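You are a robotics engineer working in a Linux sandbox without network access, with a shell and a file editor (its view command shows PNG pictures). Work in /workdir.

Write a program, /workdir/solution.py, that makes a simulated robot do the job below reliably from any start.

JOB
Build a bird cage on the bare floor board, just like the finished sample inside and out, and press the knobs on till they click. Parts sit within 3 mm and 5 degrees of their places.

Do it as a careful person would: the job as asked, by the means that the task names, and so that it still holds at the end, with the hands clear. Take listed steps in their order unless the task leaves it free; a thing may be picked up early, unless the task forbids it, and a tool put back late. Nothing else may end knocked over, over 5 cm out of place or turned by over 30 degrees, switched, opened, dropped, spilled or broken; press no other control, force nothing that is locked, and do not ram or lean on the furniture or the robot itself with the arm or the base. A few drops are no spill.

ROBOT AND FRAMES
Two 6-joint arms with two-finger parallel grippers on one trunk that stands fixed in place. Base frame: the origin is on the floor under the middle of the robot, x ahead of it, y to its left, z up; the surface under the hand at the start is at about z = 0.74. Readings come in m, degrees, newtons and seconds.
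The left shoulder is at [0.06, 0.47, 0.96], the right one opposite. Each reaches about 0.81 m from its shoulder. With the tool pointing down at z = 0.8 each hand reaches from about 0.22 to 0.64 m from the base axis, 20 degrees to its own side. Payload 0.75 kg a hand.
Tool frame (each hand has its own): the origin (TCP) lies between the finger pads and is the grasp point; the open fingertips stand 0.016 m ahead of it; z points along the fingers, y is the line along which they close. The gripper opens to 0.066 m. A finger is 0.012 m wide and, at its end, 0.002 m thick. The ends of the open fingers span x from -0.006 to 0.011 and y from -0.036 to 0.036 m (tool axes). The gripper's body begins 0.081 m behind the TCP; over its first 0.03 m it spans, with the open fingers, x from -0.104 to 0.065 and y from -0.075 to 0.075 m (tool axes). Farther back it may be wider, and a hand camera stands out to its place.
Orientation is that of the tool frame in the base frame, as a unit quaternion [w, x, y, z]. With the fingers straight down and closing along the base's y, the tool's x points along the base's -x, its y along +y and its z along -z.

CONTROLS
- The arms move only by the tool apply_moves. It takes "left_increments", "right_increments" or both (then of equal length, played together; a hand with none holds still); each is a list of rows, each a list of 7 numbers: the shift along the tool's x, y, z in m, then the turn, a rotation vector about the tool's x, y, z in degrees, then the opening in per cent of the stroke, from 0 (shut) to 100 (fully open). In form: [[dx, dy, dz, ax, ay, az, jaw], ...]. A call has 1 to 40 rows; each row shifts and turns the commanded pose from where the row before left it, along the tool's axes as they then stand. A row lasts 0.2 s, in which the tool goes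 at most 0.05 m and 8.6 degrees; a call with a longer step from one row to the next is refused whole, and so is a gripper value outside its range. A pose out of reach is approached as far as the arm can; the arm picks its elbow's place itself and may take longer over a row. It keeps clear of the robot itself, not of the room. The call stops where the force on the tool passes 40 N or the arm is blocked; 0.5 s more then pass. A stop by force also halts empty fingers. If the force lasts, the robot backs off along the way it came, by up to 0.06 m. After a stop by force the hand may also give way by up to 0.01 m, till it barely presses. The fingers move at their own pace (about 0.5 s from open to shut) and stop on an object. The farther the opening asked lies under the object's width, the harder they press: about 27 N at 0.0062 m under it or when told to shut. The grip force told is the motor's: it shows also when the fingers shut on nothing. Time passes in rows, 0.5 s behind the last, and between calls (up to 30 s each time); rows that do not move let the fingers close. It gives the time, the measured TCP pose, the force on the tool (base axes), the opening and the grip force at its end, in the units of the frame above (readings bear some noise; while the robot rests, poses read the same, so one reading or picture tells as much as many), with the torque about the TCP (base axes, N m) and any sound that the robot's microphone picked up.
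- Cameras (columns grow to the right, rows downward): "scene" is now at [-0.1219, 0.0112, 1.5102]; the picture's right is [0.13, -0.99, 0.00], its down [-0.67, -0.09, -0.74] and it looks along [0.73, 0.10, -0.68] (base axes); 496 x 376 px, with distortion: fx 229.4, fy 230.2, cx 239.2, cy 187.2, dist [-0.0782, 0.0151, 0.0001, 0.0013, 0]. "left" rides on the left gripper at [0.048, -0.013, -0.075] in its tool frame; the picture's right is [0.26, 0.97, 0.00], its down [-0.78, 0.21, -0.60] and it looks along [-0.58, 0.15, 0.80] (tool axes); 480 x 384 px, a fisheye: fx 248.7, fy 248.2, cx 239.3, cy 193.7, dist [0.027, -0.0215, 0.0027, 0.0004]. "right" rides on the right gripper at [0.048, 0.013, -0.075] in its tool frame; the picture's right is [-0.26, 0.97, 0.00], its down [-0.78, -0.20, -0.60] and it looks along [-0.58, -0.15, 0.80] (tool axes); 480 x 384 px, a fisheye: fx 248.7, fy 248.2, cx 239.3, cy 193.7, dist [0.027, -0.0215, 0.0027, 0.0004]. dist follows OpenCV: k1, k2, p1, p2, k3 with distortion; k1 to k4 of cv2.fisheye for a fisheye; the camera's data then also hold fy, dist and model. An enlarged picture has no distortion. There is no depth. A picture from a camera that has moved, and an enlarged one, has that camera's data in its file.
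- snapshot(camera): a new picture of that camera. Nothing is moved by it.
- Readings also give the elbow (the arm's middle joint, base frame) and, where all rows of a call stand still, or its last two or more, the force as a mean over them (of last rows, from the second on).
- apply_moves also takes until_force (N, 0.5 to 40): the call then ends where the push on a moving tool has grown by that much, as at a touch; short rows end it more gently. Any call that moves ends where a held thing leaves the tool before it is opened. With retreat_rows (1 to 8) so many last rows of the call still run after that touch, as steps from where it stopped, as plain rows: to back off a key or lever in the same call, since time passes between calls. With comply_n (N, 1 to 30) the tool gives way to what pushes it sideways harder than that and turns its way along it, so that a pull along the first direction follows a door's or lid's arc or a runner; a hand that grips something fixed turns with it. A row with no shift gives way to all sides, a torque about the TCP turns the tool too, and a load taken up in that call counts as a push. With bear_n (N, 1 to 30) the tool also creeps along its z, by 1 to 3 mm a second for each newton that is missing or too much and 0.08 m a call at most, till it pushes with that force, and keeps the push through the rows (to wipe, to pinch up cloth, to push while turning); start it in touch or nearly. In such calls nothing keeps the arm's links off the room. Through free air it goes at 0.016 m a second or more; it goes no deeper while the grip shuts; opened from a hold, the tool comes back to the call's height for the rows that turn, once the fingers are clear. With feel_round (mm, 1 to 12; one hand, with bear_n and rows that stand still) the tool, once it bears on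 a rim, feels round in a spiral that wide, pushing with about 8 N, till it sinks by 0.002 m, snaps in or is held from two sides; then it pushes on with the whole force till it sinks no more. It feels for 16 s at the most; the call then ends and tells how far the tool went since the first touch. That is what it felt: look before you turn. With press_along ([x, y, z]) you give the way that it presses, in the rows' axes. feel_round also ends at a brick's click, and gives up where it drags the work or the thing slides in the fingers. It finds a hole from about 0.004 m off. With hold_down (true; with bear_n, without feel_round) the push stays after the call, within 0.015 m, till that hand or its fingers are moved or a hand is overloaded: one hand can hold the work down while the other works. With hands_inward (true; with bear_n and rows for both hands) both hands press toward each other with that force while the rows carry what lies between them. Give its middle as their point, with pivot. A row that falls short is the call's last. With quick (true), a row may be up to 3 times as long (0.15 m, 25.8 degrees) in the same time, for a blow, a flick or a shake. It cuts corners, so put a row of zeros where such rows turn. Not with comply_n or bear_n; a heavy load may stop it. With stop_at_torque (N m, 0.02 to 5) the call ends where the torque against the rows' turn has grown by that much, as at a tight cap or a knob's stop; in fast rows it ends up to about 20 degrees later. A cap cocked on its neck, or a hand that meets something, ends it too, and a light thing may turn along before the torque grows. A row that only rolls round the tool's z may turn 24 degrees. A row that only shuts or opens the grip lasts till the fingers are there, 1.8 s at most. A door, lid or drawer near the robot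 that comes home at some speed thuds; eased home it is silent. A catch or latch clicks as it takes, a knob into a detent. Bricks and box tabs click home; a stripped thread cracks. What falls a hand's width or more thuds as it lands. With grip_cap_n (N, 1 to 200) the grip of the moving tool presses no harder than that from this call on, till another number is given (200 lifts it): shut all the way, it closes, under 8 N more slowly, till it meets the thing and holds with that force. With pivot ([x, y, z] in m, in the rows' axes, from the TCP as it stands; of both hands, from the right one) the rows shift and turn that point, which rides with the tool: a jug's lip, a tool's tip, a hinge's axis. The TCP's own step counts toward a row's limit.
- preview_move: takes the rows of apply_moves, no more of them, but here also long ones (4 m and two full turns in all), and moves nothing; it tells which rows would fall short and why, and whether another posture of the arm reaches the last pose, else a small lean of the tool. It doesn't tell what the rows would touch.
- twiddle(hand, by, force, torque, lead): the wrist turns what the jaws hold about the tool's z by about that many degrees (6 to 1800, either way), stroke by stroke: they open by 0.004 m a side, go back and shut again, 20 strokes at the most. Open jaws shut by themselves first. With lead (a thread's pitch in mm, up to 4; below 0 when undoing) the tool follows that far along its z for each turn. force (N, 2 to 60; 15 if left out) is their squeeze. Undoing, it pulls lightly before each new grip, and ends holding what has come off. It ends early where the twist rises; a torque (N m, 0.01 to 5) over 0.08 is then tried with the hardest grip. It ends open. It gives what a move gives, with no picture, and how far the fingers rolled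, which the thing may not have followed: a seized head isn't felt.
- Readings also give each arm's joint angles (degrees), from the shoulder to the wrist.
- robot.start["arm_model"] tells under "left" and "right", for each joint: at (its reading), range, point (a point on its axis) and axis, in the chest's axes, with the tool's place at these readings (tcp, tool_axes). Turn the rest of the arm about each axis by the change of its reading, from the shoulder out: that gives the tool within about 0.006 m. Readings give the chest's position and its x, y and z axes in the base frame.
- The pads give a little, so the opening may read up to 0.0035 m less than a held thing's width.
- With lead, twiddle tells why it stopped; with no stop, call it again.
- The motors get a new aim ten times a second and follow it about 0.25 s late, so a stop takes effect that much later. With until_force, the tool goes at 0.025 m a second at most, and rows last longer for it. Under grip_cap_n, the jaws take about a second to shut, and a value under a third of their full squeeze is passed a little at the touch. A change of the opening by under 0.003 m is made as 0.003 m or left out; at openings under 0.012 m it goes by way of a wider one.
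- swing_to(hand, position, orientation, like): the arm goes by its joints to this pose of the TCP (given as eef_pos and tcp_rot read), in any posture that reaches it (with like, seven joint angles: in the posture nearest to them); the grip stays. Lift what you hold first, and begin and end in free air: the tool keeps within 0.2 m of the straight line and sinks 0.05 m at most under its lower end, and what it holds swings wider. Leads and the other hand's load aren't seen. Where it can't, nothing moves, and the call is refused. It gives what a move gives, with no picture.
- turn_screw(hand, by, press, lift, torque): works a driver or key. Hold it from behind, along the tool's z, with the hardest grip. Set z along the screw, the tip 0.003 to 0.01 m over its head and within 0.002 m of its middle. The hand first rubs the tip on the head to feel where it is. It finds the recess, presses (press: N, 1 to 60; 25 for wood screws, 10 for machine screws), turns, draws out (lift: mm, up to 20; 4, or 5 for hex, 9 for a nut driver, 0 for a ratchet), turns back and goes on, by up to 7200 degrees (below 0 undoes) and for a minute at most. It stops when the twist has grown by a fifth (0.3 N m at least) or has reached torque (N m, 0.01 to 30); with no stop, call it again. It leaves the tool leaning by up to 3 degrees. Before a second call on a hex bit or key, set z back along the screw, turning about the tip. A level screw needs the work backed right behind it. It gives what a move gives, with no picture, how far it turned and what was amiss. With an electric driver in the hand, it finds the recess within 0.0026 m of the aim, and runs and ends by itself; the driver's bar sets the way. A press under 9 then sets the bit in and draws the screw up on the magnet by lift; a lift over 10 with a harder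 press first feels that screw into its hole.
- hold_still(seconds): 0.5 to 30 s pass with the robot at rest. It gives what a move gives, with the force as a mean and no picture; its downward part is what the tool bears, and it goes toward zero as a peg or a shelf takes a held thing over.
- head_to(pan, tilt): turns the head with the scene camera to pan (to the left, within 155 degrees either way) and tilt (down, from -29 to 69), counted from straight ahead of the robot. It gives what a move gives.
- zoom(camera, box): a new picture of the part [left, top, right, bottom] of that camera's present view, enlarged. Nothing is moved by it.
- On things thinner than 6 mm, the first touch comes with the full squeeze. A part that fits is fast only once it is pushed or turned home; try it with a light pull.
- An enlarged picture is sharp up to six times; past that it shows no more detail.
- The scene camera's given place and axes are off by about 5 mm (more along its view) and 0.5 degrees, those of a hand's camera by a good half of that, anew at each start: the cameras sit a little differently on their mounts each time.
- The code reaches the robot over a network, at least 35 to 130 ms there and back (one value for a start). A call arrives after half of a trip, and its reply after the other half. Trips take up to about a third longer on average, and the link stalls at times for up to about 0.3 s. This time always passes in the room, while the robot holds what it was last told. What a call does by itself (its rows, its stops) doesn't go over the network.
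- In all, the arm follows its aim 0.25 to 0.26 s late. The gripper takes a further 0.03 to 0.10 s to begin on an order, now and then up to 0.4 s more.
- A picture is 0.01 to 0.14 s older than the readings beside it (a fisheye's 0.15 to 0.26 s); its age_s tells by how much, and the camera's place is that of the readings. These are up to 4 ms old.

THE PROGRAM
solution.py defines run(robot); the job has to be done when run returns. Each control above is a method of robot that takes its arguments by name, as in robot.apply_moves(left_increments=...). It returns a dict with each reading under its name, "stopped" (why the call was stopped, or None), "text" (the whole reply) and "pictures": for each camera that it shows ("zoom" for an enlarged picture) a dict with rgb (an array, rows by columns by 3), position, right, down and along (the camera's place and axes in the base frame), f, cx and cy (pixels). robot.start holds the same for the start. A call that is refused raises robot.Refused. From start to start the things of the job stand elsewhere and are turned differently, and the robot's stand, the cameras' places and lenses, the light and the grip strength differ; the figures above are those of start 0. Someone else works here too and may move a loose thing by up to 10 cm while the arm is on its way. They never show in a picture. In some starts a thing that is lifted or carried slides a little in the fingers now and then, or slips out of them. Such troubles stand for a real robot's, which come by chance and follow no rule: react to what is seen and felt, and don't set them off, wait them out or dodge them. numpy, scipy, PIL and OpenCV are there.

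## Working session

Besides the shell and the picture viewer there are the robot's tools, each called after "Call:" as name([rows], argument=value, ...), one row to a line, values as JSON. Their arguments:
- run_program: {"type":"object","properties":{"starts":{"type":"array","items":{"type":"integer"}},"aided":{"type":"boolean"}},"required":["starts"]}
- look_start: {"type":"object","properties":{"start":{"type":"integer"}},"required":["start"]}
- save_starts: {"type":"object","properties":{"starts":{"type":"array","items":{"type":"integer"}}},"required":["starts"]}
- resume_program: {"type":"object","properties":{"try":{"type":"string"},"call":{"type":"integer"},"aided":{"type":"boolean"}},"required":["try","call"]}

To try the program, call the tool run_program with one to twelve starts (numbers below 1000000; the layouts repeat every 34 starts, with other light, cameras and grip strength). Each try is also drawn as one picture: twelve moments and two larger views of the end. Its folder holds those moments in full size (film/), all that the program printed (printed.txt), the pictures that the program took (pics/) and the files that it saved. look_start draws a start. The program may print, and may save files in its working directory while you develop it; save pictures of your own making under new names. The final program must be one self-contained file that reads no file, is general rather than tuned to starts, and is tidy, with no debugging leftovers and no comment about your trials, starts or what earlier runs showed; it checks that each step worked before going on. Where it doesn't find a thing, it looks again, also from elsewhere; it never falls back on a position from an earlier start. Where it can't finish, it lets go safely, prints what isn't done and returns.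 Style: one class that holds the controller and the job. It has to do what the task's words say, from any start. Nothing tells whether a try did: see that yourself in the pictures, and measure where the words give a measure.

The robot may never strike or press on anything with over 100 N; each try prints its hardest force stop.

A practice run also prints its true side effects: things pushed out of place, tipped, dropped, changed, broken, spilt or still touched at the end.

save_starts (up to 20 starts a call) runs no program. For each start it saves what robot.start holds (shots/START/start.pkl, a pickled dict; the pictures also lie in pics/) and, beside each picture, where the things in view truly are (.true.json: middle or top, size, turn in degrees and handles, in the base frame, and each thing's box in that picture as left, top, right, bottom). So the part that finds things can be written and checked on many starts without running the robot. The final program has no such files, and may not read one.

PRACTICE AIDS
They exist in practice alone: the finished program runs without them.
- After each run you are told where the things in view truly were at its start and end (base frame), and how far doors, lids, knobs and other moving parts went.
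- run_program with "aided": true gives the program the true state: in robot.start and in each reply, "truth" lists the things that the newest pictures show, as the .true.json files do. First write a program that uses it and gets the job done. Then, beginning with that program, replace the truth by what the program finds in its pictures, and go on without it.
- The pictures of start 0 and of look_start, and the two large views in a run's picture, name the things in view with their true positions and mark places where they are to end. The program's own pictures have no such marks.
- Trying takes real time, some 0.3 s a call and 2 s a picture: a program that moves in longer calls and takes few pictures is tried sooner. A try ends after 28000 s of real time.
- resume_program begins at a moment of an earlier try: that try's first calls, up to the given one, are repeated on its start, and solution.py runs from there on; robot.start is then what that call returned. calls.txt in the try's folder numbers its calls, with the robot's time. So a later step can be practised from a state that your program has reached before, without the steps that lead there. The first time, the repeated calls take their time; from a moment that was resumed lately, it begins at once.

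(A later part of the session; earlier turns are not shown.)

```bash
cd /workdir && cat src/d_arm.py src/d_grips.py src/e_move.py
```

```text
# ---------------------------------------------------------------- the arms' kinematics

JOINT_AXES = (2, 1, 1, 2, 1, 2)
LINKS = (shift(), shift(), shift(0.06, 0, 0.3), shift(0, 0, 0.2), shift(0, 0, 0.1), shift())
LINK_KINDS = (None, "upper arm", "forearm", "wrist", "knuckle", None)
TOOL = shift(0, 0, 0.2)
JOINT_LIMITS = np.array([(-175, -104, 2, -175, -105, -175), (175, 70, 178, 175, 126, 175)])
JOINT_DOUBT = (0.7, 0.6, 0.7, 2.2, 1.7, 4.0)
JOINT_SWEEP = np.array([0.55, 0.55, 0.45, 0.25, 0.3, 0.15]) * DEG  # about how far a degree moves the hand and its load
STROKE = 0.066
# Each link's mass (kg) and where it lies.
MASSES = ((0, (0, 0, 0)), (0.8, (0.02, 0, 0.2)), (0.32, (0, 0, 0.1)), (0.41, (0, 0, 0.05)), (0.12, (0, 0, 0.045)),
          (0.85, (-0.015, 0, 0.1)))
# Degrees that each joint gives per N m, and that it trails by friction without load and per N m.
SOFTNESS = np.array([(0.15, 0.15, 0.11, 0.4, 0.4, 0.4), (0.12, 0.2, 0.15, 0.2, 0.13, 0.22), (0, 0.08, 0.07, 0, 0.3, 0)])


def chain(shoulder, joints):
    """The poses of the six links and the tool, along the third axis from the end."""
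    joints, T, out = np.asarray(joints, float), shoulder, []
    for k, (link, axis) in enumerate(zip(LINKS, JOINT_AXES)):
        T = T @ link @ about(axis, joints[..., k])
        out.append(T)
    return np.stack(out + [T @ TOOL], -3)


def joint_rates(links, point):
    """How a turn of each joint by one radian moves the point (rows 0 to 2) and turns it (rows 3 to 5)."""
    axes = np.array([links[k, :3, axis] for k, axis in enumerate(JOINT_AXES)])
    return np.hstack([np.cross(axes, point - links[:6, :3, 3]), axes]).T


def gravity_torques(links):
    torques = np.zeros(6)
    for k, (mass, place) in enumerate(MASSES):
        torques[:k + 1] -= 9.81 * mass * joint_rates(links, apply(links[k], place))[2, :k + 1]
    return torques


def postures(shoulder, tools):
    """Both sets of joint angles, with the elbow up, for each tool pose; NaN where it is out of reach."""
    T = inv(shoulder) @ tools
    wrist = T[..., :3, 3] - TOOL[2, 3] * T[..., :3, 2]
    upper, lean = np.hypot(0.06, 0.3), np.arctan2(0.06, 0.3)
    cosine = (np.sum(wrist * wrist, -1) - upper ** 2 - 0.09) / (0.6 * upper)
    bend = np.where(np.abs(cosine) < 1, np.arccos(np.clip(cosine, -1, 1)), np.nan)
    waist = np.arctan2(wrist[..., 1], wrist[..., 0]) / DEG
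    lift = (np.arctan2(length(wrist[..., :2]), wrist[..., 2]) - lean
            - np.arctan2(0.3 * np.sin(bend), upper + 0.3 * np.cos(bend))) / DEG
    elbow = (bend + lean) / DEG
    M = about(1, -lift - elbow) @ about(2, -waist) @ T
    return np.stack([np.stack([waist, lift, elbow, np.arctan2(s * M[..., 1, 2], s * M[..., 0, 2]) / DEG,
                               s * np.arccos(np.clip(M[..., 2, 2], -1, 1)) / DEG,
                               np.arctan2(s * M[..., 2, 1], -s * M[..., 2, 0]) / DEG], -1) for s in (1, -1)], -2)


def awkwardness(joints):
    """Small for an easy posture, growing toward a stretched arm, a straight wrist and the joints' ends."""
    room = np.minimum(joints - JOINT_LIMITS[0], JOINT_LIMITS[1] - joints).min(-1)
    elbow, wrist = joints[..., 2], np.abs(joints[..., 4])
    cost = (np.maximum(55 - elbow, 0) / 20) ** 2 + (np.maximum(30 - wrist, 0) / 15) ** 2 \
        + (np.maximum(20 - room, 0) / 12) ** 2 + (joints[..., 3] / 120) ** 2 + (joints[..., 5] / 300) ** 2 \
        + 0.7 * (joints[..., 4] < 0)
    return np.where((room > 4) & (elbow > 23) & (wrist > 7), cost, np.inf)


def boxes_of(things, base=None):
    """The poses and half sizes of the things' boxes, in the base frame or as seen from the given pose."""
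    if not things:
        return np.zeros((0, 4, 4)), np.zeros((0, 3))
    poses = np.concatenate([world(thing) @ thing.shape.middles for thing in things])
    return poses if base is None else inv(base) @ poses, np.concatenate([thing.shape.halves for thing in things])


def least_gaps(poses, halves, obstacles, table=True, enough=0.04):
    """For each row of box poses, the least gap to the obstacles' boxes and to the table."""
    gaps = np.full(len(poses), enough)
    if table:
        gaps = np.minimum(gaps, (poses[..., 2, 3] - np.sum(np.abs(poses[..., 2, :3]) * halves, -1)).min(1) - TABLE_Z)
    middles, radii = poses[..., :3, 3], length(halves) + enough
    pairs = [np.zeros((0, 3), int)]
    for k, (T, half) in enumerate(zip(*obstacles)):
        near = np.argwhere(length(np.maximum(np.abs((middles - T[:3, 3]) @ T[:3, :3]) - half, 0)) < radii)
        pairs.append(np.c_[near, np.full(len(near), k)])
    row, box, other = np.concatenate(pairs).T
    if len(row):
        np.minimum.at(gaps, row, box_gaps(poses[row, box], halves[box], obstacles[0][other], obstacles[1][other]))
    return gaps


# ---------------------------------------------------------------- how each thing is held

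PINCH = np.array([0.0028, 0, 0.0055])  # the middle of the pads in the tool's frame
BACK_OFF, LIFT, HOVER = 0.045, 0.035, 0.012


def handling(kind, width, spare, depth, points, azimuths, tilts, cost, shallow=0, squeeze=200, upright=np.eye(4)):
    """A thing's grips: at points, closing across each azimuth, leaning by each tilt, and either way round.

    In mm: its width there, how much wider the jaws open, how deep it goes into its place, and how much nearer to the
    fingertips than usual it is held.
    """
    options = list(itertools.product(points, azimuths, tilts, (0, 180)))
    tools = np.array([pose(np.multiply(point, MM)) @ upright @ about(2, azimuth) @ about(1, 180 - tilt) @ about(2, roll)
                      @ pose(-PINCH - UP * shallow * MM) for point, azimuth, tilt, roll in options])
    own = SHAPES[kind].middles, SHAPES[kind].halves
    free = least_gaps(tools[:, None] @ SHAPES["hand"].middles, SHAPES["hand"].halves, own, table=False) > 0.006
    free &= [tilt > 0 or roll == 0 for _, _, tilt, roll in options]
    costs = np.array([cost(point, azimuth, tilt) for point, azimuth, tilt, _ in options])
    return SimpleNamespace(width=width * MM, opening=(width + spare) * MM, squeeze=squeeze, depth=depth * MM,
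                           tools=tools[free], costs=costs[free])


def leaning(best, leeway):
    return lambda point, azimuth, tilt: ((tilt - best) / leeway) ** 2


def wall_handling(kind, offsets):
    return handling(kind, 6, 18, POST_HEIGHT, [(x, 0, 141) for x in offsets], (0, 180), range(0, 71, 10),
                    lambda point, azimuth, tilt: (point[0] / 55) ** 2 + (tilt / 70) ** 2)


ALL_ROUND = range(0, 360, 15)
HANDLING = {
    "perch": handling("perch", 11, 22, TENON, [(0, 0, 56)], (90, 270), range(0, 76, 15), leaning(0, 90)),
    "cup": handling("cup", 38, 22, RECESS_DEPTH, [(0, 0, 26)], ALL_ROUND, range(0, 61, 15), leaning(0, 60), squeeze=10),
    "post": handling("post", 20, 16, TENON, [(0, 0, 132), (0, 0, 105)], range(0, 360, 90), range(15, 91, 15),
                     leaning(40, 80)),
    "short wall": wall_handling("short wall", range(-40, 41, 20)),
    "long wall": wall_handling("long wall", range(-75, 76, 25)),
    "door wall": wall_handling("door wall", range(-75, 76, 25)),
    "roof": handling("roof", 23, 24, PEG_TOP - POST_HEIGHT, [(0, 0, 27)], ALL_ROUND, range(0, 61, 15), leaning(0, 60)),
    "knob": handling("knob", 21, 20, 16, [(0, 0, 13)], (0, 180), range(0, 121, 10), leaning(45, 80), shallow=5),
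    # A knob that is only to be laid down elsewhere may be taken any way.
    "lying knob": handling("knob", 26, 22, 0, [(0, 0, 13)], ALL_ROUND, range(0, 71, 14), shallow=5, upright=about(1, -90),
                           cost=lambda point, azimuth, tilt: (tilt / 80) ** 2 + abs(wrap(azimuth, 180)) / 60),
    # The board is dragged by fingers that spread in the cup's recess, the wall rack by one of its rails.
    "board": handling("board", 30, -24, 0, [(*RECESS, -3)], ALL_ROUND, range(0, 46, 15), leaning(0, 35), shallow=6),
    "wall rack": handling("wall rack", 16, 20, 0, [(x, y, 16) for x in (-45, 45) for y in (-70, 0)], (90, 270),
                          range(0, 61, 15), leaning(15, 60))}


# ---------------------------------------------------------------- the robot at its job

class CageBuilder:
    """Controls the arms and the cameras, and builds the cage. A step that fails raises RuntimeError."""

    def __init__(self, robot):
        self.robot = robot
        self.chance = np.random.default_rng(0)
        self.belief = SimpleNamespace(frames=[], cov=np.zeros((0, 0)))
        self.arms = [self.new_arm("left", -1), self.new_arm("right", 1)]
        self.read(robot.start)
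        for arm in self.arms:
            arm.camera = self.new_camera(arm.name, robot.start["pictures"][arm.name], arm.tool)
            arm.bracket = arm.camera.local.copy()
            loosen(self.belief, arm.camera, 5, 0.3)
        self.head = self.board = self.edge = None
        self.things = [frame("platform", kind="platform")]
        self.parts, self.places = [], []

    def new_arm(self, name, side):
        arm = SimpleNamespace(name=name, side=side, signs=np.array([side, 1, 1, side, 1, side]), seats=[], links=[],
                              mount=shift(0.06, -0.47 * side, 0.96), jaw=100.0, squeeze=200, aim=None,
                              adrift=True, held=None,
                              lag=np.tile([0.0, 1.0, 1.0], (6, 1)), lag_cov=np.tile(np.diag([0.003, 0.03, 0.06]), (6, 1, 1)))
        arm.shoulder = link = frame(name + " shoulder", arm.mount)
        loosen(self.belief, link, 4, 0.35)
        for k, (axis, kind, deviation) in enumerate(zip(JOINT_AXES, LINK_KINDS, JOINT_DOUBT)):
            arm.seats.append(frame(f"{name} joint {k}", parent=link))
            link = frame(f"{name} link {k}", parent=arm.seats[-1], kind=kind)
            loosen(self.belief, link, 0, deviation * np.eye(3)[axis])
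            arm.links.append(link)
        arm.tool = frame(name + " hand", TOOL, link, "hand")
        loosen(self.belief, arm.tool, 0.3, 0.06)
        arm.fingers = [frame(f"{name} finger {s}", parent=arm.tool, kind=f"finger {s}") for s in (1, -1)]
        arm.body = [link for link in arm.links if link.shape] + [arm.tool] + arm.fingers
        return arm

    def new_camera(self, name, lens, parent=None):
        camera = frame(name, parent=parent)
        put(camera, lens_pose(lens))
        camera.lens, camera.tint, camera.tints = lens, np.zeros(2), []
        self.view_of(camera, lens)
        return camera

    def other(self, arm):
        return self.arms[arm is self.arms[0]]

    # ------------------------------------------------------------ readings

    def call(self, control, **arguments):
        reply = getattr(self.robot, control)(**arguments)
        if "left_eef_pos" in reply:
            self.read(reply)
        return reply

    def read(self, reply):
        for arm in self.arms:
            arm.joints = np.delete(reply[arm.name + "_joint angles"], 2) * arm.signs
            turn = Rotation.from_quat(np.roll(reply[arm.name + "_tcp_rot"], -1)).as_matrix()
            self.refine_joints(arm, pose(reply[arm.name + "_eef_pos"], turn), 0.05)
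            arm.width = reply[arm.name + "_gripper_width"]
            for finger, side in zip(arm.fingers, (1, -1)):
                finger.local = shift(0, side * arm.width / 2)

    @staticmethod
    def refine_joints(arm, tool, degrees):
        """Make the rounded joint readings agree with a reading of the tool's pose that is good to so many degrees."""
        links = chain(arm.mount, arm.joints)
        weight = 1 / np.repeat([0.1 * MM, degrees * DEG], 3)
        rates = joint_rates(links, tool[:3, 3]) * DEG * weight[:, None]
        arm.joints = arm.joints + np.linalg.solve(rates.T @ rates + np.eye(6) / 0.04 ** 2,
                                                  rates.T @ (weight * difference(tool, links[6])))
        for seat, link, axis, angle in zip(arm.seats, LINKS, JOINT_AXES, arm.joints):
            seat.local = link @ about(axis, angle)

    @staticmethod
    def offsets(arm):
        """How far the joints truly stand from their readings."""
        return rotvec(np.array([link.local for link in arm.links]))[np.arange(6), JOINT_AXES] / DEG

    def links_at(self, arm, joints):
        return chain(world(arm.shoulder), joints + self.offsets(arm))

    def joints_for(self, arm, tools):
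        return wrap(postures(world(arm.shoulder), tools) - self.offsets(arm))

    # ------------------------------------------------------------ room to move

    def obstacles(self, arm, but=(), other_arm=True):
        things = self.things + (self.other(arm).body if other_arm else [])
        return boxes_of([thing for thing in things if thing is not arm.held and thing not in but])

    def gaps(self, arm, joints, obstacles, width=None):
        """The least gap round the arm and its hand for each set of joint angles."""
        links = self.links_at(arm, joints)
        width = np.broadcast_to(max(arm.width, arm.jaw * STROKE / 100) if width is None else width, len(links))
        carriers = [links[:, k] for k, kind in enumerate(LINK_KINDS) if kind] + [links[:, 6]]
        for side in (1, -1):
            carriers.append(links[:, 6].copy())
            carriers[-1][:, :3, 3] += side * width[:, None] / 2 * links[:, 6, :3, 1]
        poses = np.concatenate([T[:, None] @ part.shape.middles for T, part in zip(carriers, arm.body)], 1)
        return least_gaps(poses, np.concatenate([part.shape.halves for part in arm.body]), obstacles)

    def loaded_gaps(self, arm, joints, obstacles):
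        gaps = self.gaps(arm, joints, obstacles)
        if arm.held:
            poses = self.links_at(arm, joints)[:, 6:] @ arm.held.local @ arm.held.shape.middles
            gaps = np.minimum(gaps, least_gaps(poses, arm.held.shape.halves, obstacles))
        return gaps

    def route(self, arm, goal, margin=0.02):
        """Joint angles to pass through on a free way to the goal, from a random road map that is checked lazily."""
        obstacles, ends = self.obstacles(arm), np.array([arm.joints, goal])
        end_gaps = self.loaded_gaps(arm, ends, obstacles)
        ups = self.links_at(arm, ends)[:, 6, 2, :3]

        def free(joints):
            away = length((joints[:, None] - ends) * JOINT_SWEEP)
            need = np.minimum(margin, (end_gaps - 0.003 + 0.12 * away).min(1))
            tools = self.links_at(arm, joints)[:, 6]
            level = (tools[:, 2, :3] @ ups.T).max(1) > (0.7 if arm.held else 0)
            return (self.loaded_gaps(arm, joints, obstacles) >= need) & level & (tools[:, 0, 3] > 0.12)

        nodes, blocked, clear = ends, [], set()
        for count, spread in ((0, 0), (60, 0.5), (120, 1.0), (250, 1.5)):
            part = np.clip(self.chance.uniform(-0.25, 1.25, (count, 1)), 0, 1)
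            more = ends[0] + part * (ends[1] - ends[0]) + spread * self.chance.uniform(0.2, 1, (count, 1)) * (
                self.chance.standard_normal((count, 6)) * (18, 16, 22, 14, 16, 16) + (0, -22, 8, 0, 0, 0))
            more = more[np.isfinite(awkwardness(more))]
            nodes = np.vstack([nodes, more[free(more)]]) if len(more) else nodes
            spans = length((nodes[:, None] - nodes) * JOINT_SWEEP)
            cost = spans + 0.06
            for _ in range(1 + count):
                for i, j in blocked:
                    cost[i, j] = cost[j, i] = 0
                before, way = dijkstra(cost, indices=1, return_predecessors=True)[1], [0]
                if before[0] < 0:
                    break
                while way[-1] != 1:
                    way.append(before[way[-1]])
                for i, j in zip(way, way[1:]):
                    if (i, j) not in clear:
                        if not free(np.linspace(nodes[i], nodes[j], 3 + int(spans[i, j] / 0.012))).all():
                            blocked.append((i, j))
                            break
                        clear.add((i, j))
                else:
                    return nodes[way]
        return None

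    # ------------------------------------------------------------ moving

    def paced(self, arm, knots, pace):
        """Joint angles for each row along the knots, easing in and out; a pace of 1 is about 0.15 m/s."""
        tools = self.links_at(arm, knots)[:, 6]
        turns = length(rotvec(inv(tools[:-1]) @ tools[1:])) / DEG
        steps = np.max([length(np.diff(tools[:, :3, 3], axis=0)) / 0.03, turns / 5.5,
                        np.abs(np.diff(knots, axis=0)).max(1) / 7], axis=0)
        total = np.r_[0, np.cumsum(steps + 1e-9)]
        count = int(1.2 * total[-1] / pace) + 2
        speed = np.minimum(np.minimum(np.arange(count) + 1, count - np.arange(count) - 0.5), 3.5)
        return np.stack([np.interp(np.cumsum(speed) / speed.sum() * total[-1], total, q) for q in knots.T], 1)

    @staticmethod
    def lag_terms(arm, joints, direction, force):
        """The parts of each joint's lag behind its command: a constant, its give under load, and its friction."""
        links = chain(arm.mount, joints)
        torques = gravity_torques(links) - np.asarray(force) @ joint_rates(links, links[6, :3, 3])[:3]
        band = SOFTNESS[1] + SOFTNESS[2] * np.abs(torques)
        return np.stack([np.ones(6), SOFTNESS[0] * torques, -direction * band], 1)

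    def drive(self, arm, path, force=(0, 0, 0), touching=False):
        """Command joint angles row by row, ahead of them by their lag; with a force, so that the tool pushes so."""
        rows, steps = [], np.diff(np.vstack([arm.joints, path]), axis=0)
        ahead = np.cumsum(np.abs(steps), 0)[-1] > 0.025
        for k, (joints, step) in enumerate(zip(path, steps)):
            terms = self.lag_terms(arm, joints, np.sign(step) * ahead, np.multiply(force, (k + 1) / len(path)))
            command = joints - np.sum(terms * arm.lag, 1)
            start, goal = arm.aim, chain(arm.mount, command)[6]
            twist = difference(goal, start)
            count = 1 + int(max(length(twist[:3]) / 0.049, length(twist[3:]) / DEG / 8.4))
            for part in np.arange(1, count + 1) / count:
                row = inv(arm.aim) @ between(start, goal, part)
                rows.append([*row[:3, 3].tolist(), *(rotvec(row) / DEG).tolist(), arm.jaw])
                arm.aim = arm.aim @ row
        reply = self.send(arm, rows)
        if not touching and np.abs(arm.joints - path[-1]).max() < 1:
            self.learn_lag(arm, terms, arm.joints - command, np.abs(steps[-4:].sum(0)) > 0.3)
        return reply

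    def send(self, arm, rows, **options):
        """Run rows; after a stop the commanded pose is no longer known well."""
        sounds = ""
        for first in range(0, len(rows), 40):
            reply = self.call("apply_moves", **{arm.name + "_increments": rows[first:first + 40]}, **options)
            sounds += reply["text"]
            if reply["stopped"]:
                arm.aim, arm.adrift = chain(arm.mount, arm.joints)[6], True
                break
        loosen(self.belief, arm.tool, 0.08, 0.02)
        return SimpleNamespace(stopped=reply["stopped"], text=sounds)

    @staticmethod
    def learn_lag(arm, terms, lags, moved):
        for k in np.flatnonzero(moved):
            spread = arm.lag_cov[k] @ terms[k]
            gain = spread / (terms[k] @ spread + 0.13 ** 2)
            arm.lag[k] += gain * np.clip(lags[k] - terms[k] @ arm.lag[k], -0.4, 0.4)
            arm.lag_cov[k] += np.eye(3) * 2e-5 - np.outer(gain, spread)

    def swing(self, arm, joints):
        """Go to joint angles by the robot's own joint move, after which the commanded pose is known."""
        T = chain(arm.mount, joints)[6]
        turn = np.roll(Rotation.from_matrix(T[:3, :3]).as_quat(), 1)
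        try:
            self.call("swing_to", hand=arm.name, position=T[:3, 3].tolist(), orientation=turn.tolist(),
                      like=np.insert(joints * arm.signs, 2, 0).tolist())
        except self.robot.Refused as refusal:
            raise RuntimeError(f"the {arm.name} arm can't swing: {refusal}") from refusal
        arm.aim, arm.adrift = T, False

    def travel(self, arm, goal):
        """Go through free air to the joint angles."""
        for _ in range(3):
            if arm.adrift and self.loaded_gaps(arm, arm.joints[None], self.obstacles(arm))[0] > 0.02:
                self.swing(arm, arm.joints)
            way = self.route(arm, goal)
            if way is None and not self.parked(self.other(arm)) and not self.other(arm).held:
                self.park(self.other(arm))
                way = self.route(arm, goal)
            if way is None:
                way = self.route(arm, goal, 0.008)
            if way is None:
                raise RuntimeError(f"the {arm.name} arm finds no free way")
            legs = [self.paced(arm, np.linspace(a, b, 12), 0.8 if arm.held else 1.2) for a, b in zip(way, way[1:])]
            self.drive(arm, np.vstack(legs))
            arm.tool.local = TOOL.copy()
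            loosen(self.belief, arm.tool, 0.3, 0.06, afresh=True)
            if np.abs(arm.joints - goal).max() < 3 and not arm.adrift:
                return
            arm.adrift = True
        raise RuntimeError(f"the {arm.name} arm doesn't get to its goal")

    def line(self, arm, *goals):
        """Joint angles that take the tool along straight lines through the poses; None if it can't go so."""
        tools = [world(arm.tool)]
        for goal in goals:
            start, twist = tools[-1], difference(goal, tools[-1])
            count = 1 + int(length(twist[:3]) / 0.008 + length(twist[3:]) / DEG / 3)
            tools += [between(start, goal, part) for part in np.arange(1, count + 1) / count]
        knots = self.joints_for(arm, np.array(tools) @ inv(arm.tool.local) @ TOOL)[:, int(arm.joints[4] < 0)]
        knots[0] = arm.joints
        inside = np.all((knots > JOINT_LIMITS[0] + 1) & (knots < JOINT_LIMITS[1] - 1))
        return knots if inside and np.abs(np.diff(knots, axis=0)).max() < 20 else None

    def slide(self, arm, *goals, pace=0.4, **how):
        knots = self.line(arm, *goals)
        if knots is None:
            raise RuntimeError(f"the {arm.name} arm can't move straight there")
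        return self.drive(arm, self.paced(arm, knots, pace), **how)

    def set_jaws(self, arm, width, squeeze=None):
        """Open or shut the fingers to a width, pressing no harder than the squeeze."""
        arm.jaw = float(np.clip(100 * width / STROKE, 0, 100))
        options = {} if squeeze in (None, arm.squeeze) else {"grip_cap_n": squeeze}
        arm.squeeze = squeeze or arm.squeeze
        return self.send(arm, [[0.0] * 6 + [arm.jaw]] * 3, **options)

    @staticmethod
    def parking(arm):
        return np.array([-8.0 * arm.side, -25, 100, 0, 95, 0])

    def parked(self, arm):
        return np.abs(arm.joints - self.parking(arm)).max() < 4

    def park(self, arm):
        if not self.parked(arm):
            self.travel(arm, self.parking(arm))
```

```bash
cd /workdir && cat src/f_look.py src/g_plan.py
```

```text
    # ------------------------------------------------------------ looking

    def scenery(self):
        return self.things + self.arms[0].body + self.arms[1].body

    @staticmethod
    def view_of(camera, lens):
        view = SimpleNamespace(lens=lens, camera=camera, rgb=lens["rgb"].astype(np.float32))
        tint = colour_cast(view) if len(camera.tints) < 9 else None
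        if tint is not None:
            camera.tints.append(tint)
            camera.tint = np.median(camera.tints, 0)
        return view

    def picture(self, camera, points=None, margin=0.02):
        """A new view, enlarged round the points where that gains something."""
        whole = SimpleNamespace(lens=camera.lens, camera=camera)
        size, half = np.array(camera.lens["rgb"].shape[1::-1]), np.inf
        if points is not None:
            uv = np.clip(pixels(whole, points), 0, size)
            spare = margin * camera.lens["f"] / length(np.mean(points, 0) - world(camera)[:3, 3])
            half = max(np.ptp(uv, axis=0).max() / 2 + spare, 40)
        if half < 135:
            middle = np.clip((uv.min(0) + uv.max(0)) / 2, half, size - half)
            box = np.r_[middle - half, middle + half].astype(int).tolist()
            lens = self.call("zoom", camera=camera.name, box=box)["pictures"]["zoom"]
        else:
            lens = self.call("snapshot", camera=camera.name)["pictures"][camera.name]
        for arm in self.arms:
            if arm.camera is camera:
                self.refine_joints(arm, lens_pose(lens) @ inv(arm.bracket), 0.02)
        return self.view_of(camera, lens)

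    def shows(self, camera, points, but=()):
        """Which of the points a camera sees, through the given things if need be."""
        whole = SimpleNamespace(lens=camera.lens, camera=camera, rgb=camera.lens["rgb"])
        eye = world(camera)[:3, 3]
        depth = cast([thing for thing in self.scenery() if thing not in but], eye, unit(points - eye)).depth
        return in_picture(whole, points, 15) & (depth > length(points - eye) - 0.012)

    def match(self, views, targets, least=0.42):
        """Fit the targets to the views; the belief stays as it was unless the first of them matches well."""
        memory = remember(self.belief)
        result = fit(self.belief, views, self.scenery(), targets)
        result.good = result.match[targets[0].name] > least and result.strain < 7
        if not result.good:
            recall(self.belief, memory)
        return result

    def best_of(self, group, poses, views, place, turn, anchors=(), least=0.42):
        """Try poses for the first of a group of things, each with so much doubt, and keep the one that fits best."""
        lead, best = group[0], None
        loosen(self.belief, lead, 0, 0)
        memory = remember(self.belief)
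        for T in poses:
            put(lead, T)
            loosen(self.belief, lead, place, turn, afresh=True)
            result = fit(self.belief, views, self.scenery(), [*group, *anchors])
            counts = np.array([result.count[thing.name] for thing in group])
            worth = counts @ [result.match[thing.name] for thing in group] / (counts.sum() + 8)
            if worth > least:
                least, best = worth, remember(self.belief)
            recall(self.belief, memory)
        if best:
            recall(self.belief, best)
        return least if best else 0

    def viewpoints(self, arm, points, distance, preference=None, but=(), keep_off=None):
        """Joint angles, the best first, from which the hand's camera sees the points well."""
        count, middle = 3000, points.mean(0)
        turns = (about(2, self.chance.uniform(-180, 180, count)) @ about(1, self.chance.uniform(110, 175, count))
                 @ about(2, self.chance.uniform(-180, 180, count)))
        ways, ranges = turns[:, :3, 2].copy(), distance * self.chance.uniform(1, 1.5, count)
        eyes = middle - ways * ranges[:, None]
        tools = turns @ about(1, 20) @ about(0, -5 * arm.side)
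        tools[:, :3, 3] = eyes - tools[:, :3, :3] @ arm.camera.local[:3, 3]
        joints = self.joints_for(arm, tools)[:, 0]
        cost = awkwardness(joints) + 0.7 * length((joints - arm.joints) * JOINT_SWEEP) + 2 * ranges / distance
        cost = np.nan_to_num(cost + (preference(ways, joints) if preference else 0), nan=np.inf, posinf=np.inf)
        order = [k for k in np.argsort(cost)[:500] if np.isfinite(cost[k])]
        obstacles = self.obstacles(arm)
        if keep_off is not None:
            obstacles = [np.concatenate(pair) for pair in zip(obstacles, keep_off)]
        order = np.array(order, int)[self.loaded_gaps(arm, joints[order], obstacles) > 0.03][:40] if order else []
        if not len(order):
            return []
        blockers = [thing for thing in self.things + self.other(arm).body if thing not in but]
        for k in order:
            depth = cast(blockers, eyes[k], unit(points - eyes[k])).depth
            cost[k] += 5 * np.mean(depth < length(points - eyes[k]) - 0.012)
        return joints[order[np.argsort(cost[order])]]

    def go_to_see(self, arm, points, distance=0.2, **wishes):
        for joints in self.viewpoints(arm, points, distance, **wishes)[:3]:
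            if self.route(arm, joints) is not None:
                self.travel(arm, joints)
                return True
        return False

    # ------------------------------------------------------------ finding the things

    def new_group(self, kind, name, riders=()):
        """A thing that rests on the table, with those that ride on it; its place is still unknown."""
        group = [frame(name, RESTS[kind], kind=kind)]
        for k, (sort, place, yaw, *_) in enumerate(riders):
            group.append(frame(f"{sort} {k + 1} of the {name}", flat(*np.multiply(place, MM), yaw), group[0], sort))
        return group

    def find(self, group, views, region=WORK_AREA):
        """Look for a group of things on the table, and keep it among the known things only if it is found."""
        lead, small = group[0], np.ptp(corners(group), axis=0).max() < 0.08
        self.things = [thing for thing in self.things if thing not in group]
        others = self.scenery()
        self.things += group
        loosen(self.belief, lead, 0, 0)
        memory = remember(self.belief)
        for view in views:
            poses = likely_poses(view, unexplained(view, others), group, RESTS[lead.kind], region, self.chance)
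            if lead.kind == "knob":
                poses = [spun for T in poses for spun in knob_turns(T, 45)]
            if self.best_of(group, poses, [view], *(((3, 3, 0), (0, 0, 20)) if small else ((7, 7, 0), (0, 0, 4)))):
                found = world(lead).copy()
                recall(self.belief, memory)
                put(lead, found)
                loosen(self.belief, lead, (4, 4, 0) if small else (8, 8, 0), (0, 0, 15 if small else 2), afresh=True)
                return True
        self.things = [thing for thing in self.things if thing not in group]
        return False

    def table_view(self, low, high):
        spots = np.array([(x, y, TABLE_Z) for x in (0.22, 0.88) for y in (low, high)])
        return self.picture(self.head, spots, 0)

    def survey(self):
        """Find the large things, calibrate the arms on them, and find the small ones."""
        for arm in self.arms:
            self.match([self.view_of(arm.camera, arm.camera.lens)], arm.fingers)
            loosen(self.belief, arm.camera, (0.15, 0.15, 0.6), 0, world(arm.tool))
            self.swing(arm, self.parking(arm))
        self.call("head_to", pan=0, tilt=48)
        self.head = self.new_camera("scene", self.call("snapshot", camera="scene")["pictures"]["scene"])
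        loosen(self.belief, self.head, (5, 5, 8), 0.5, world(self.head))
        view = self.table_view(-0.5, 0.55)
        large = [self.new_group("board", "board"), self.new_group("board", "sample", DESIGN),
                 *[self.new_group(kind, kind, RACKED[kind]) for kind in RACKED], self.new_group("roof", "roof")]
        small = [self.new_group("cup", "cup")] + [self.new_group("knob", f"knob {k + 1}") for k in range(4)]
        self.board = large[0][0]
        self.places = self.new_group("board", "design", DESIGN)[1:]
        for place, (*_, symmetry) in zip(self.places, DESIGN):
            place.parent, place.symmetry, place.part = self.board, symmetry, None
        self.parts = [thing for group in large[2:] + small for thing in group if thing.kind not in RACKED]
        for group in large:
            if not self.find(group, [view]):
                raise RuntimeError(f"the {group[0].name} isn't found")
        for group in large:
            for thing in group[1:]:
                if thing in self.parts:
                    self.seat(thing, thing.parent, world(thing))
            self.match([self.picture(self.head, corners(group))], group)
        for arm in self.arms:
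            self.calibrate(arm, [thing for group in large for thing in group])
        self.edge = table_edge(self.picture(self.head))
        views = [self.table_view(y - 0.2, y + 0.2) for y in (0.0, -0.36, 0.36)]
        for group in small:
            self.find(group, views)

    def calibrate(self, arm, targets):
        """Find the joints' errors from views of known things, taken in postures that differ much."""
        visited = [arm.joints]

        def sameness(_, joints):
            return -np.minimum(length((joints[:, None] - visited) * (2, 1, 1, 1, 1, 0.5)).min(1), 90) / 30

        for _ in range(4):
            if self.go_to_see(arm, corners([self.board]), 0.28, preference=sameness):
                visited.append(arm.joints)
                self.match([self.picture(arm.camera)], targets)
        self.park(arm)

    def seat(self, part, holder, T):
        """Take it that the part sits in its holder at this pose, but for its play."""
        part.parent = holder
        put(part, T)
        place, turn = PLAY[part.kind.split()[-1]]
        loosen(self.belief, part, place, turn, T, afresh=True)
        if holder.kind == "wall rack":
            loosen(self.belief, part, (2, 0, 0), (2, 0, 0), T)

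    def views_of(self, points, but=(), margin=0.02):
        """Views from all cameras that have a fair share of the points in sight."""
        views = []
        for camera in [self.head] + [arm.camera for arm in self.arms]:
            seen = self.shows(camera, points, but)
            if seen.mean() > 0.25 and (camera is self.head or length(world(camera)[:3, 3] - points.mean(0)) < 0.42):
                views.append(self.picture(camera, points[seen], margin))
        return views

    # ------------------------------------------------------------ choosing grips and spots

    def stances(self, arm, places, grips, rise):
        """How awkward each grip is at each place, and the joints: backed off, at the place, half risen and risen."""
        tools = places[:, None] @ grips
        joints = self.joints_for(arm, np.stack([tools @ shift(z=-BACK_OFF), tools, shift(z=rise / 2) @ tools,
                                                shift(z=rise) @ tools], 2))
        cost = awkwardness(joints).max(-2)
        cost[np.abs(np.diff(joints, axis=-3)).max((-3, -1)) > 50] = np.inf
        return cost.min(-1), np.take_along_axis(joints, cost.argmin(-1)[..., None, None, None], -2)[..., 0, :]

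    def tightness(self, arm, joints, width, opening, obstacles):
        """A cost for each stance that grows as the arm comes near to things."""
        if not len(joints):
            return np.zeros(0)
        way = np.concatenate([joints, (joints[:, :2] + joints[:, 1:3]) / 2], 1)
        widths = np.tile([opening, opening, width, width, opening, width], len(way))
        gaps = self.gaps(arm, way.reshape(-1, 6), obstacles, widths).reshape(len(way), -1)
        gaps = np.minimum(gaps.min(1), gaps[:, 0] / 2)
        return np.where(gaps > 0.0012, (np.maximum(0.009 - gaps, 0) / 0.005) ** 2, np.inf)

    def takes(self, arm, part, how, but=()):
        """The cost of taking a part where it is by each grip, and the stances."""
        (cost,), (joints,) = self.stances(arm, world(part)[None], how.tools, LIFT)
        able, obstacles = np.isfinite(cost), self.obstacles(arm, [part, *but], other_arm=False)
        cost[able] += how.costs[able] + self.tightness(arm, joints[able], how.width, how.opening, obstacles)
        return cost, joints

    def plan(self, part, how, goals, rise, extra=0.0):
        """The best arm and grip to take a part to one of the goals, each of which may cost extra; or None."""
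        best = SimpleNamespace(cost=np.inf)
        for arm in self.arms:
            taking, take = self.takes(arm, part, how)
            grips, obstacles = np.flatnonzero(np.isfinite(taking)), self.obstacles(arm, [part], other_arm=False)
            if not len(grips) or not len(goals):
                continue
            putting, put_down = self.stances(arm, goals, how.tools[grips], rise)
            total = putting + taking[grips] + np.reshape(extra, (-1, 1))
            order = np.argsort(total, axis=None)[:min(np.isfinite(total).sum(), 1500)]
            for first in range(0, len(order), 60):
                goal, grip = np.unravel_index(order[first:first + 60], total.shape)
                if total[goal[0], grip[0]] > best.cost:
                    break
                cost = total[goal, grip] + self.tightness(arm, put_down[goal, grip], how.width, how.width + 0.01, obstacles)
                k = cost.argmin()
                if cost[k] < best.cost:
                    best = SimpleNamespace(cost=cost[k], arm=arm, part=part, how=how, grip=how.tools[grips[grip[k]]],
                                           goal=goals[goal[k]], start=world(part).copy(),
                                           take=take[grips[grip[k]], 0], hover=put_down[goal[k], grip[k], 3])
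        return best if np.isfinite(best.cost) else None

    @staticmethod
    def goals(place, board):
        """The poses that look the same as a part in its place, on a board with the given pose."""
        return board @ place.local @ about(2, np.arange(0, 360, place.symmetry))

    def plan_for(self, part, place):
        how, goals = HANDLING[part.kind], self.goals(place, world(self.board))
        # A wall may be let go a little early, so that the fingers stay clear of the pegs.
        early = np.array([0, 0.012, 0.024] if "wall" in part.kind else [0])
        plans = [self.plan(part, how, shift(z=z) @ goals, how.depth + HOVER - z, z / 0.02) for z in early]
        return min(filter(None, plans), key=lambda plan: plan.cost, default=None)

    def placing(self, arm, place, boards):
        """How awkward each grip is at a place, for each pose of the board."""
        how = HANDLING[place.kind]
        goals = np.array([self.goals(place, board)[::max(1, 45 // place.symmetry)] for board in boards])
        cost = self.stances(arm, goals.reshape(-1, 4, 4), how.tools, how.depth + HOVER)[0]
        return cost.reshape(*goals.shape[:2], -1).min(1)

    def room(self, thing, poses, others):
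        """The gap between a thing in each pose and some other things."""
        return least_gaps(poses[:, None] @ thing.shape.middles, thing.shape.halves, boxes_of(others), False, 0.1)

    def on_table(self, poses, points):
        """How far inside the table's front edge the points lie, at the least, for each pose."""
        spots = poses @ np.c_[points, np.ones(len(points))].T
        return (spots[:, 0] - self.edge(spots[:, 1])).min(1)

    def plan_aside(self, part, board, keep_free=None):
        """A plan to lay a part on a free spot from where it can go to its place, on a board with the given pose."""
        how, count = HANDLING[part.kind], 2500
        spots = np.array([flat(*spot, 0, yaw) for *spot, yaw in
                          self.chance.uniform((0.27, -0.52, 0), (0.68, 0.55, 360), (count, 3))]) @ RESTS[part.kind]
        spots[:100, :2, 3] = world(part)[:2, 3]
        others = [thing for thing in self.things if thing is not part]
        room = self.room(part, spots, others)
        if keep_free is not None:
            room = np.minimum(room, least_gaps(spots[:, None] @ part.shape.middles, part.shape.halves, keep_free, False, 0.1))
        inside = self.on_table(spots, apply(inv(world(part)), corners([part])))
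        good = np.flatnonzero((room > 0.018) & (inside > 0.02))[:250]
        spots, onward = spots[good], np.full(len(good), 8.0)
        places = [place for place in self.places if place.kind == part.kind and not place.part]
        for arm in self.arms if len(good) else ():
            placing = np.min([self.placing(arm, place, [board])[0] for place in places], 0) + how.costs
            onward = np.minimum(onward, (self.stances(arm, spots, how.tools, LIFT)[0] + placing).min(1))
        extra = onward + (np.maximum(0.08 - room[good], 0) / 0.04) ** 2 + np.maximum(0.05 - inside[good], 0) / 0.03
        best = np.argsort(extra)[:60]
        return self.plan(part, HANDLING.get("lying " + part.kind, how), spots[best], LIFT, extra[best])

    def loose_and_small(self):
        return [part for part in self.parts if part in self.things and part.parent is None and part.kind in ("knob", "cup")]

    def sweep(self, thing, goal):
        """Poses along which a thing can be dragged to a goal, the small things in that way, and a cost."""
        small, start = self.loose_and_small(), world(thing)
        large = [other for other in self.things if other not in small and not rides_on(other, thing)]
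        twist, count = difference(goal, start), 40
        vias = twist * self.chance.uniform(0, 1, (count, 2))[:, [0, 0, 0, 1, 1, 1]]
        vias[:, :2] += self.chance.normal(0, 0.03, (count, 2))
        vias[0] = twist / 2
        paths = np.array([[nudged(start, t) for t in np.vstack([np.linspace(0, via, 9), np.linspace(via, twist, 9)[1:]])]
                          for via in vias])
        poses = paths.reshape(-1, 4, 4)
        room = self.room(thing, poses, large).reshape(count, -1)
        swept = np.array([self.room(thing, poses, [other]).reshape(count, -1)[:, 1:].min(1) < 0.01 for other in small])
        cost = (np.maximum(np.minimum(room[:, 0] - 0.002, 0.012) - room.min(1), 0) / 0.003 + np.sum(swept, 0)
                + 3 * (length(vias[:, :2]) + length(vias[:, :2] - twist[:2])))
        k = cost.argmin()
        return SimpleNamespace(path=paths[k], cost=cost[k], goal=goal,
                               in_way=[other for other, hit in zip(small, swept) if hit[k]])

    def building_site(self):
        """The sweep to a pose of the board in which the arms reach all its places."""
        boards = np.array([flat(x, y, 0, yaw) @ RESTS["board"] for x in np.arange(0.36, 0.5, 0.02)
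                           for y in np.arange(-0.1, 0.19, 0.025) for yaw in range(0, 360, 15)])
        small = self.loose_and_small()
        large = [thing for thing in self.things if thing not in small and thing is not self.board]
        inside = self.on_table(boards, np.array([(x, y, 0) for x, y in SOCKETS]) * MM)
        boards = boards[(self.room(self.board, boards, large) > 0.02) & (inside > 0.006)]
        boards = boards[np.argsort(boards[:, 0, 3] + 0.3 * np.abs(boards[:, 1, 3] - 0.04))[:260]]
        if not len(boards):
            raise RuntimeError("there is no room for the board within reach")
        cost = 0.4 * length(rotvec(boards @ inv(world(self.board))))
        for kind in sorted({place.kind for place in self.places}):
            how, parts = HANDLING[kind], [part for part in self.parts if part.kind == kind and part in self.things]
            # Taking a part is counted no dearer than laying it aside, or handing it on by way of a holder.
            taking = [np.min([how.costs + 4] + [self.takes(arm, part, how, self.parts)[0] for part in parts], 0)
                      for arm in self.arms]
            for place in self.places:
                if place.kind == kind and kind != "cup":
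                    cost += np.minimum(15, np.min([(self.placing(arm, place, boards) + grips).min(1)
                                                   for arm, grips in zip(self.arms, taking)], 0))
        cost += 0.6 * sum(self.room(self.board, boards, [other]) < 0.01 for other in small)
        sweeps = [(cost[k], self.sweep(self.board, boards[k])) for k in np.argsort(cost)[:8]]
        return min(sweeps, key=lambda pair: pair[0] + 0.5 * pair[1].cost)[1]

    def plan_pull(self, thing, path):
        """The arm and grip that drag a thing best, and farthest, along a path; or None."""
        how, best = HANDLING[thing.kind], SimpleNamespace(cost=np.inf)
        for arm in self.arms:
            awkward, joints = self.stances(arm, path, how.tools, 0.02)
            awkward[1:][np.abs(np.diff(joints[:, :, 1], axis=0)).max(-1) > 30] = np.inf
            cost = np.maximum.accumulate(awkward) + how.costs + np.linspace(10, 0, len(path))[:, None]
            cost[:2] = np.inf
            obstacles = self.obstacles(arm, [other for other in self.things if rides_on(other, thing)], other_arm=False)
            taking = self.takes(arm, thing, how)[0]
            for grip in np.argsort(cost.min(0) + taking)[:25]:
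                able = np.isfinite(np.maximum.accumulate(awkward[:, grip]))
                tight = np.full(len(path), np.inf)
                tight[able] = self.tightness(arm, joints[able, grip], how.width, how.width, obstacles)
                total = cost[:, grip] + np.maximum.accumulate(tight) + taking[grip]
                if total.min() < best.cost:
                    best = SimpleNamespace(cost=total.min(), arm=arm, part=thing, how=how, grip=how.tools[grip],
                                           start=path[0], take=joints[0, grip, 0], path=path[1:total.argmin() + 1])
        return best if np.isfinite(best.cost) else None
```

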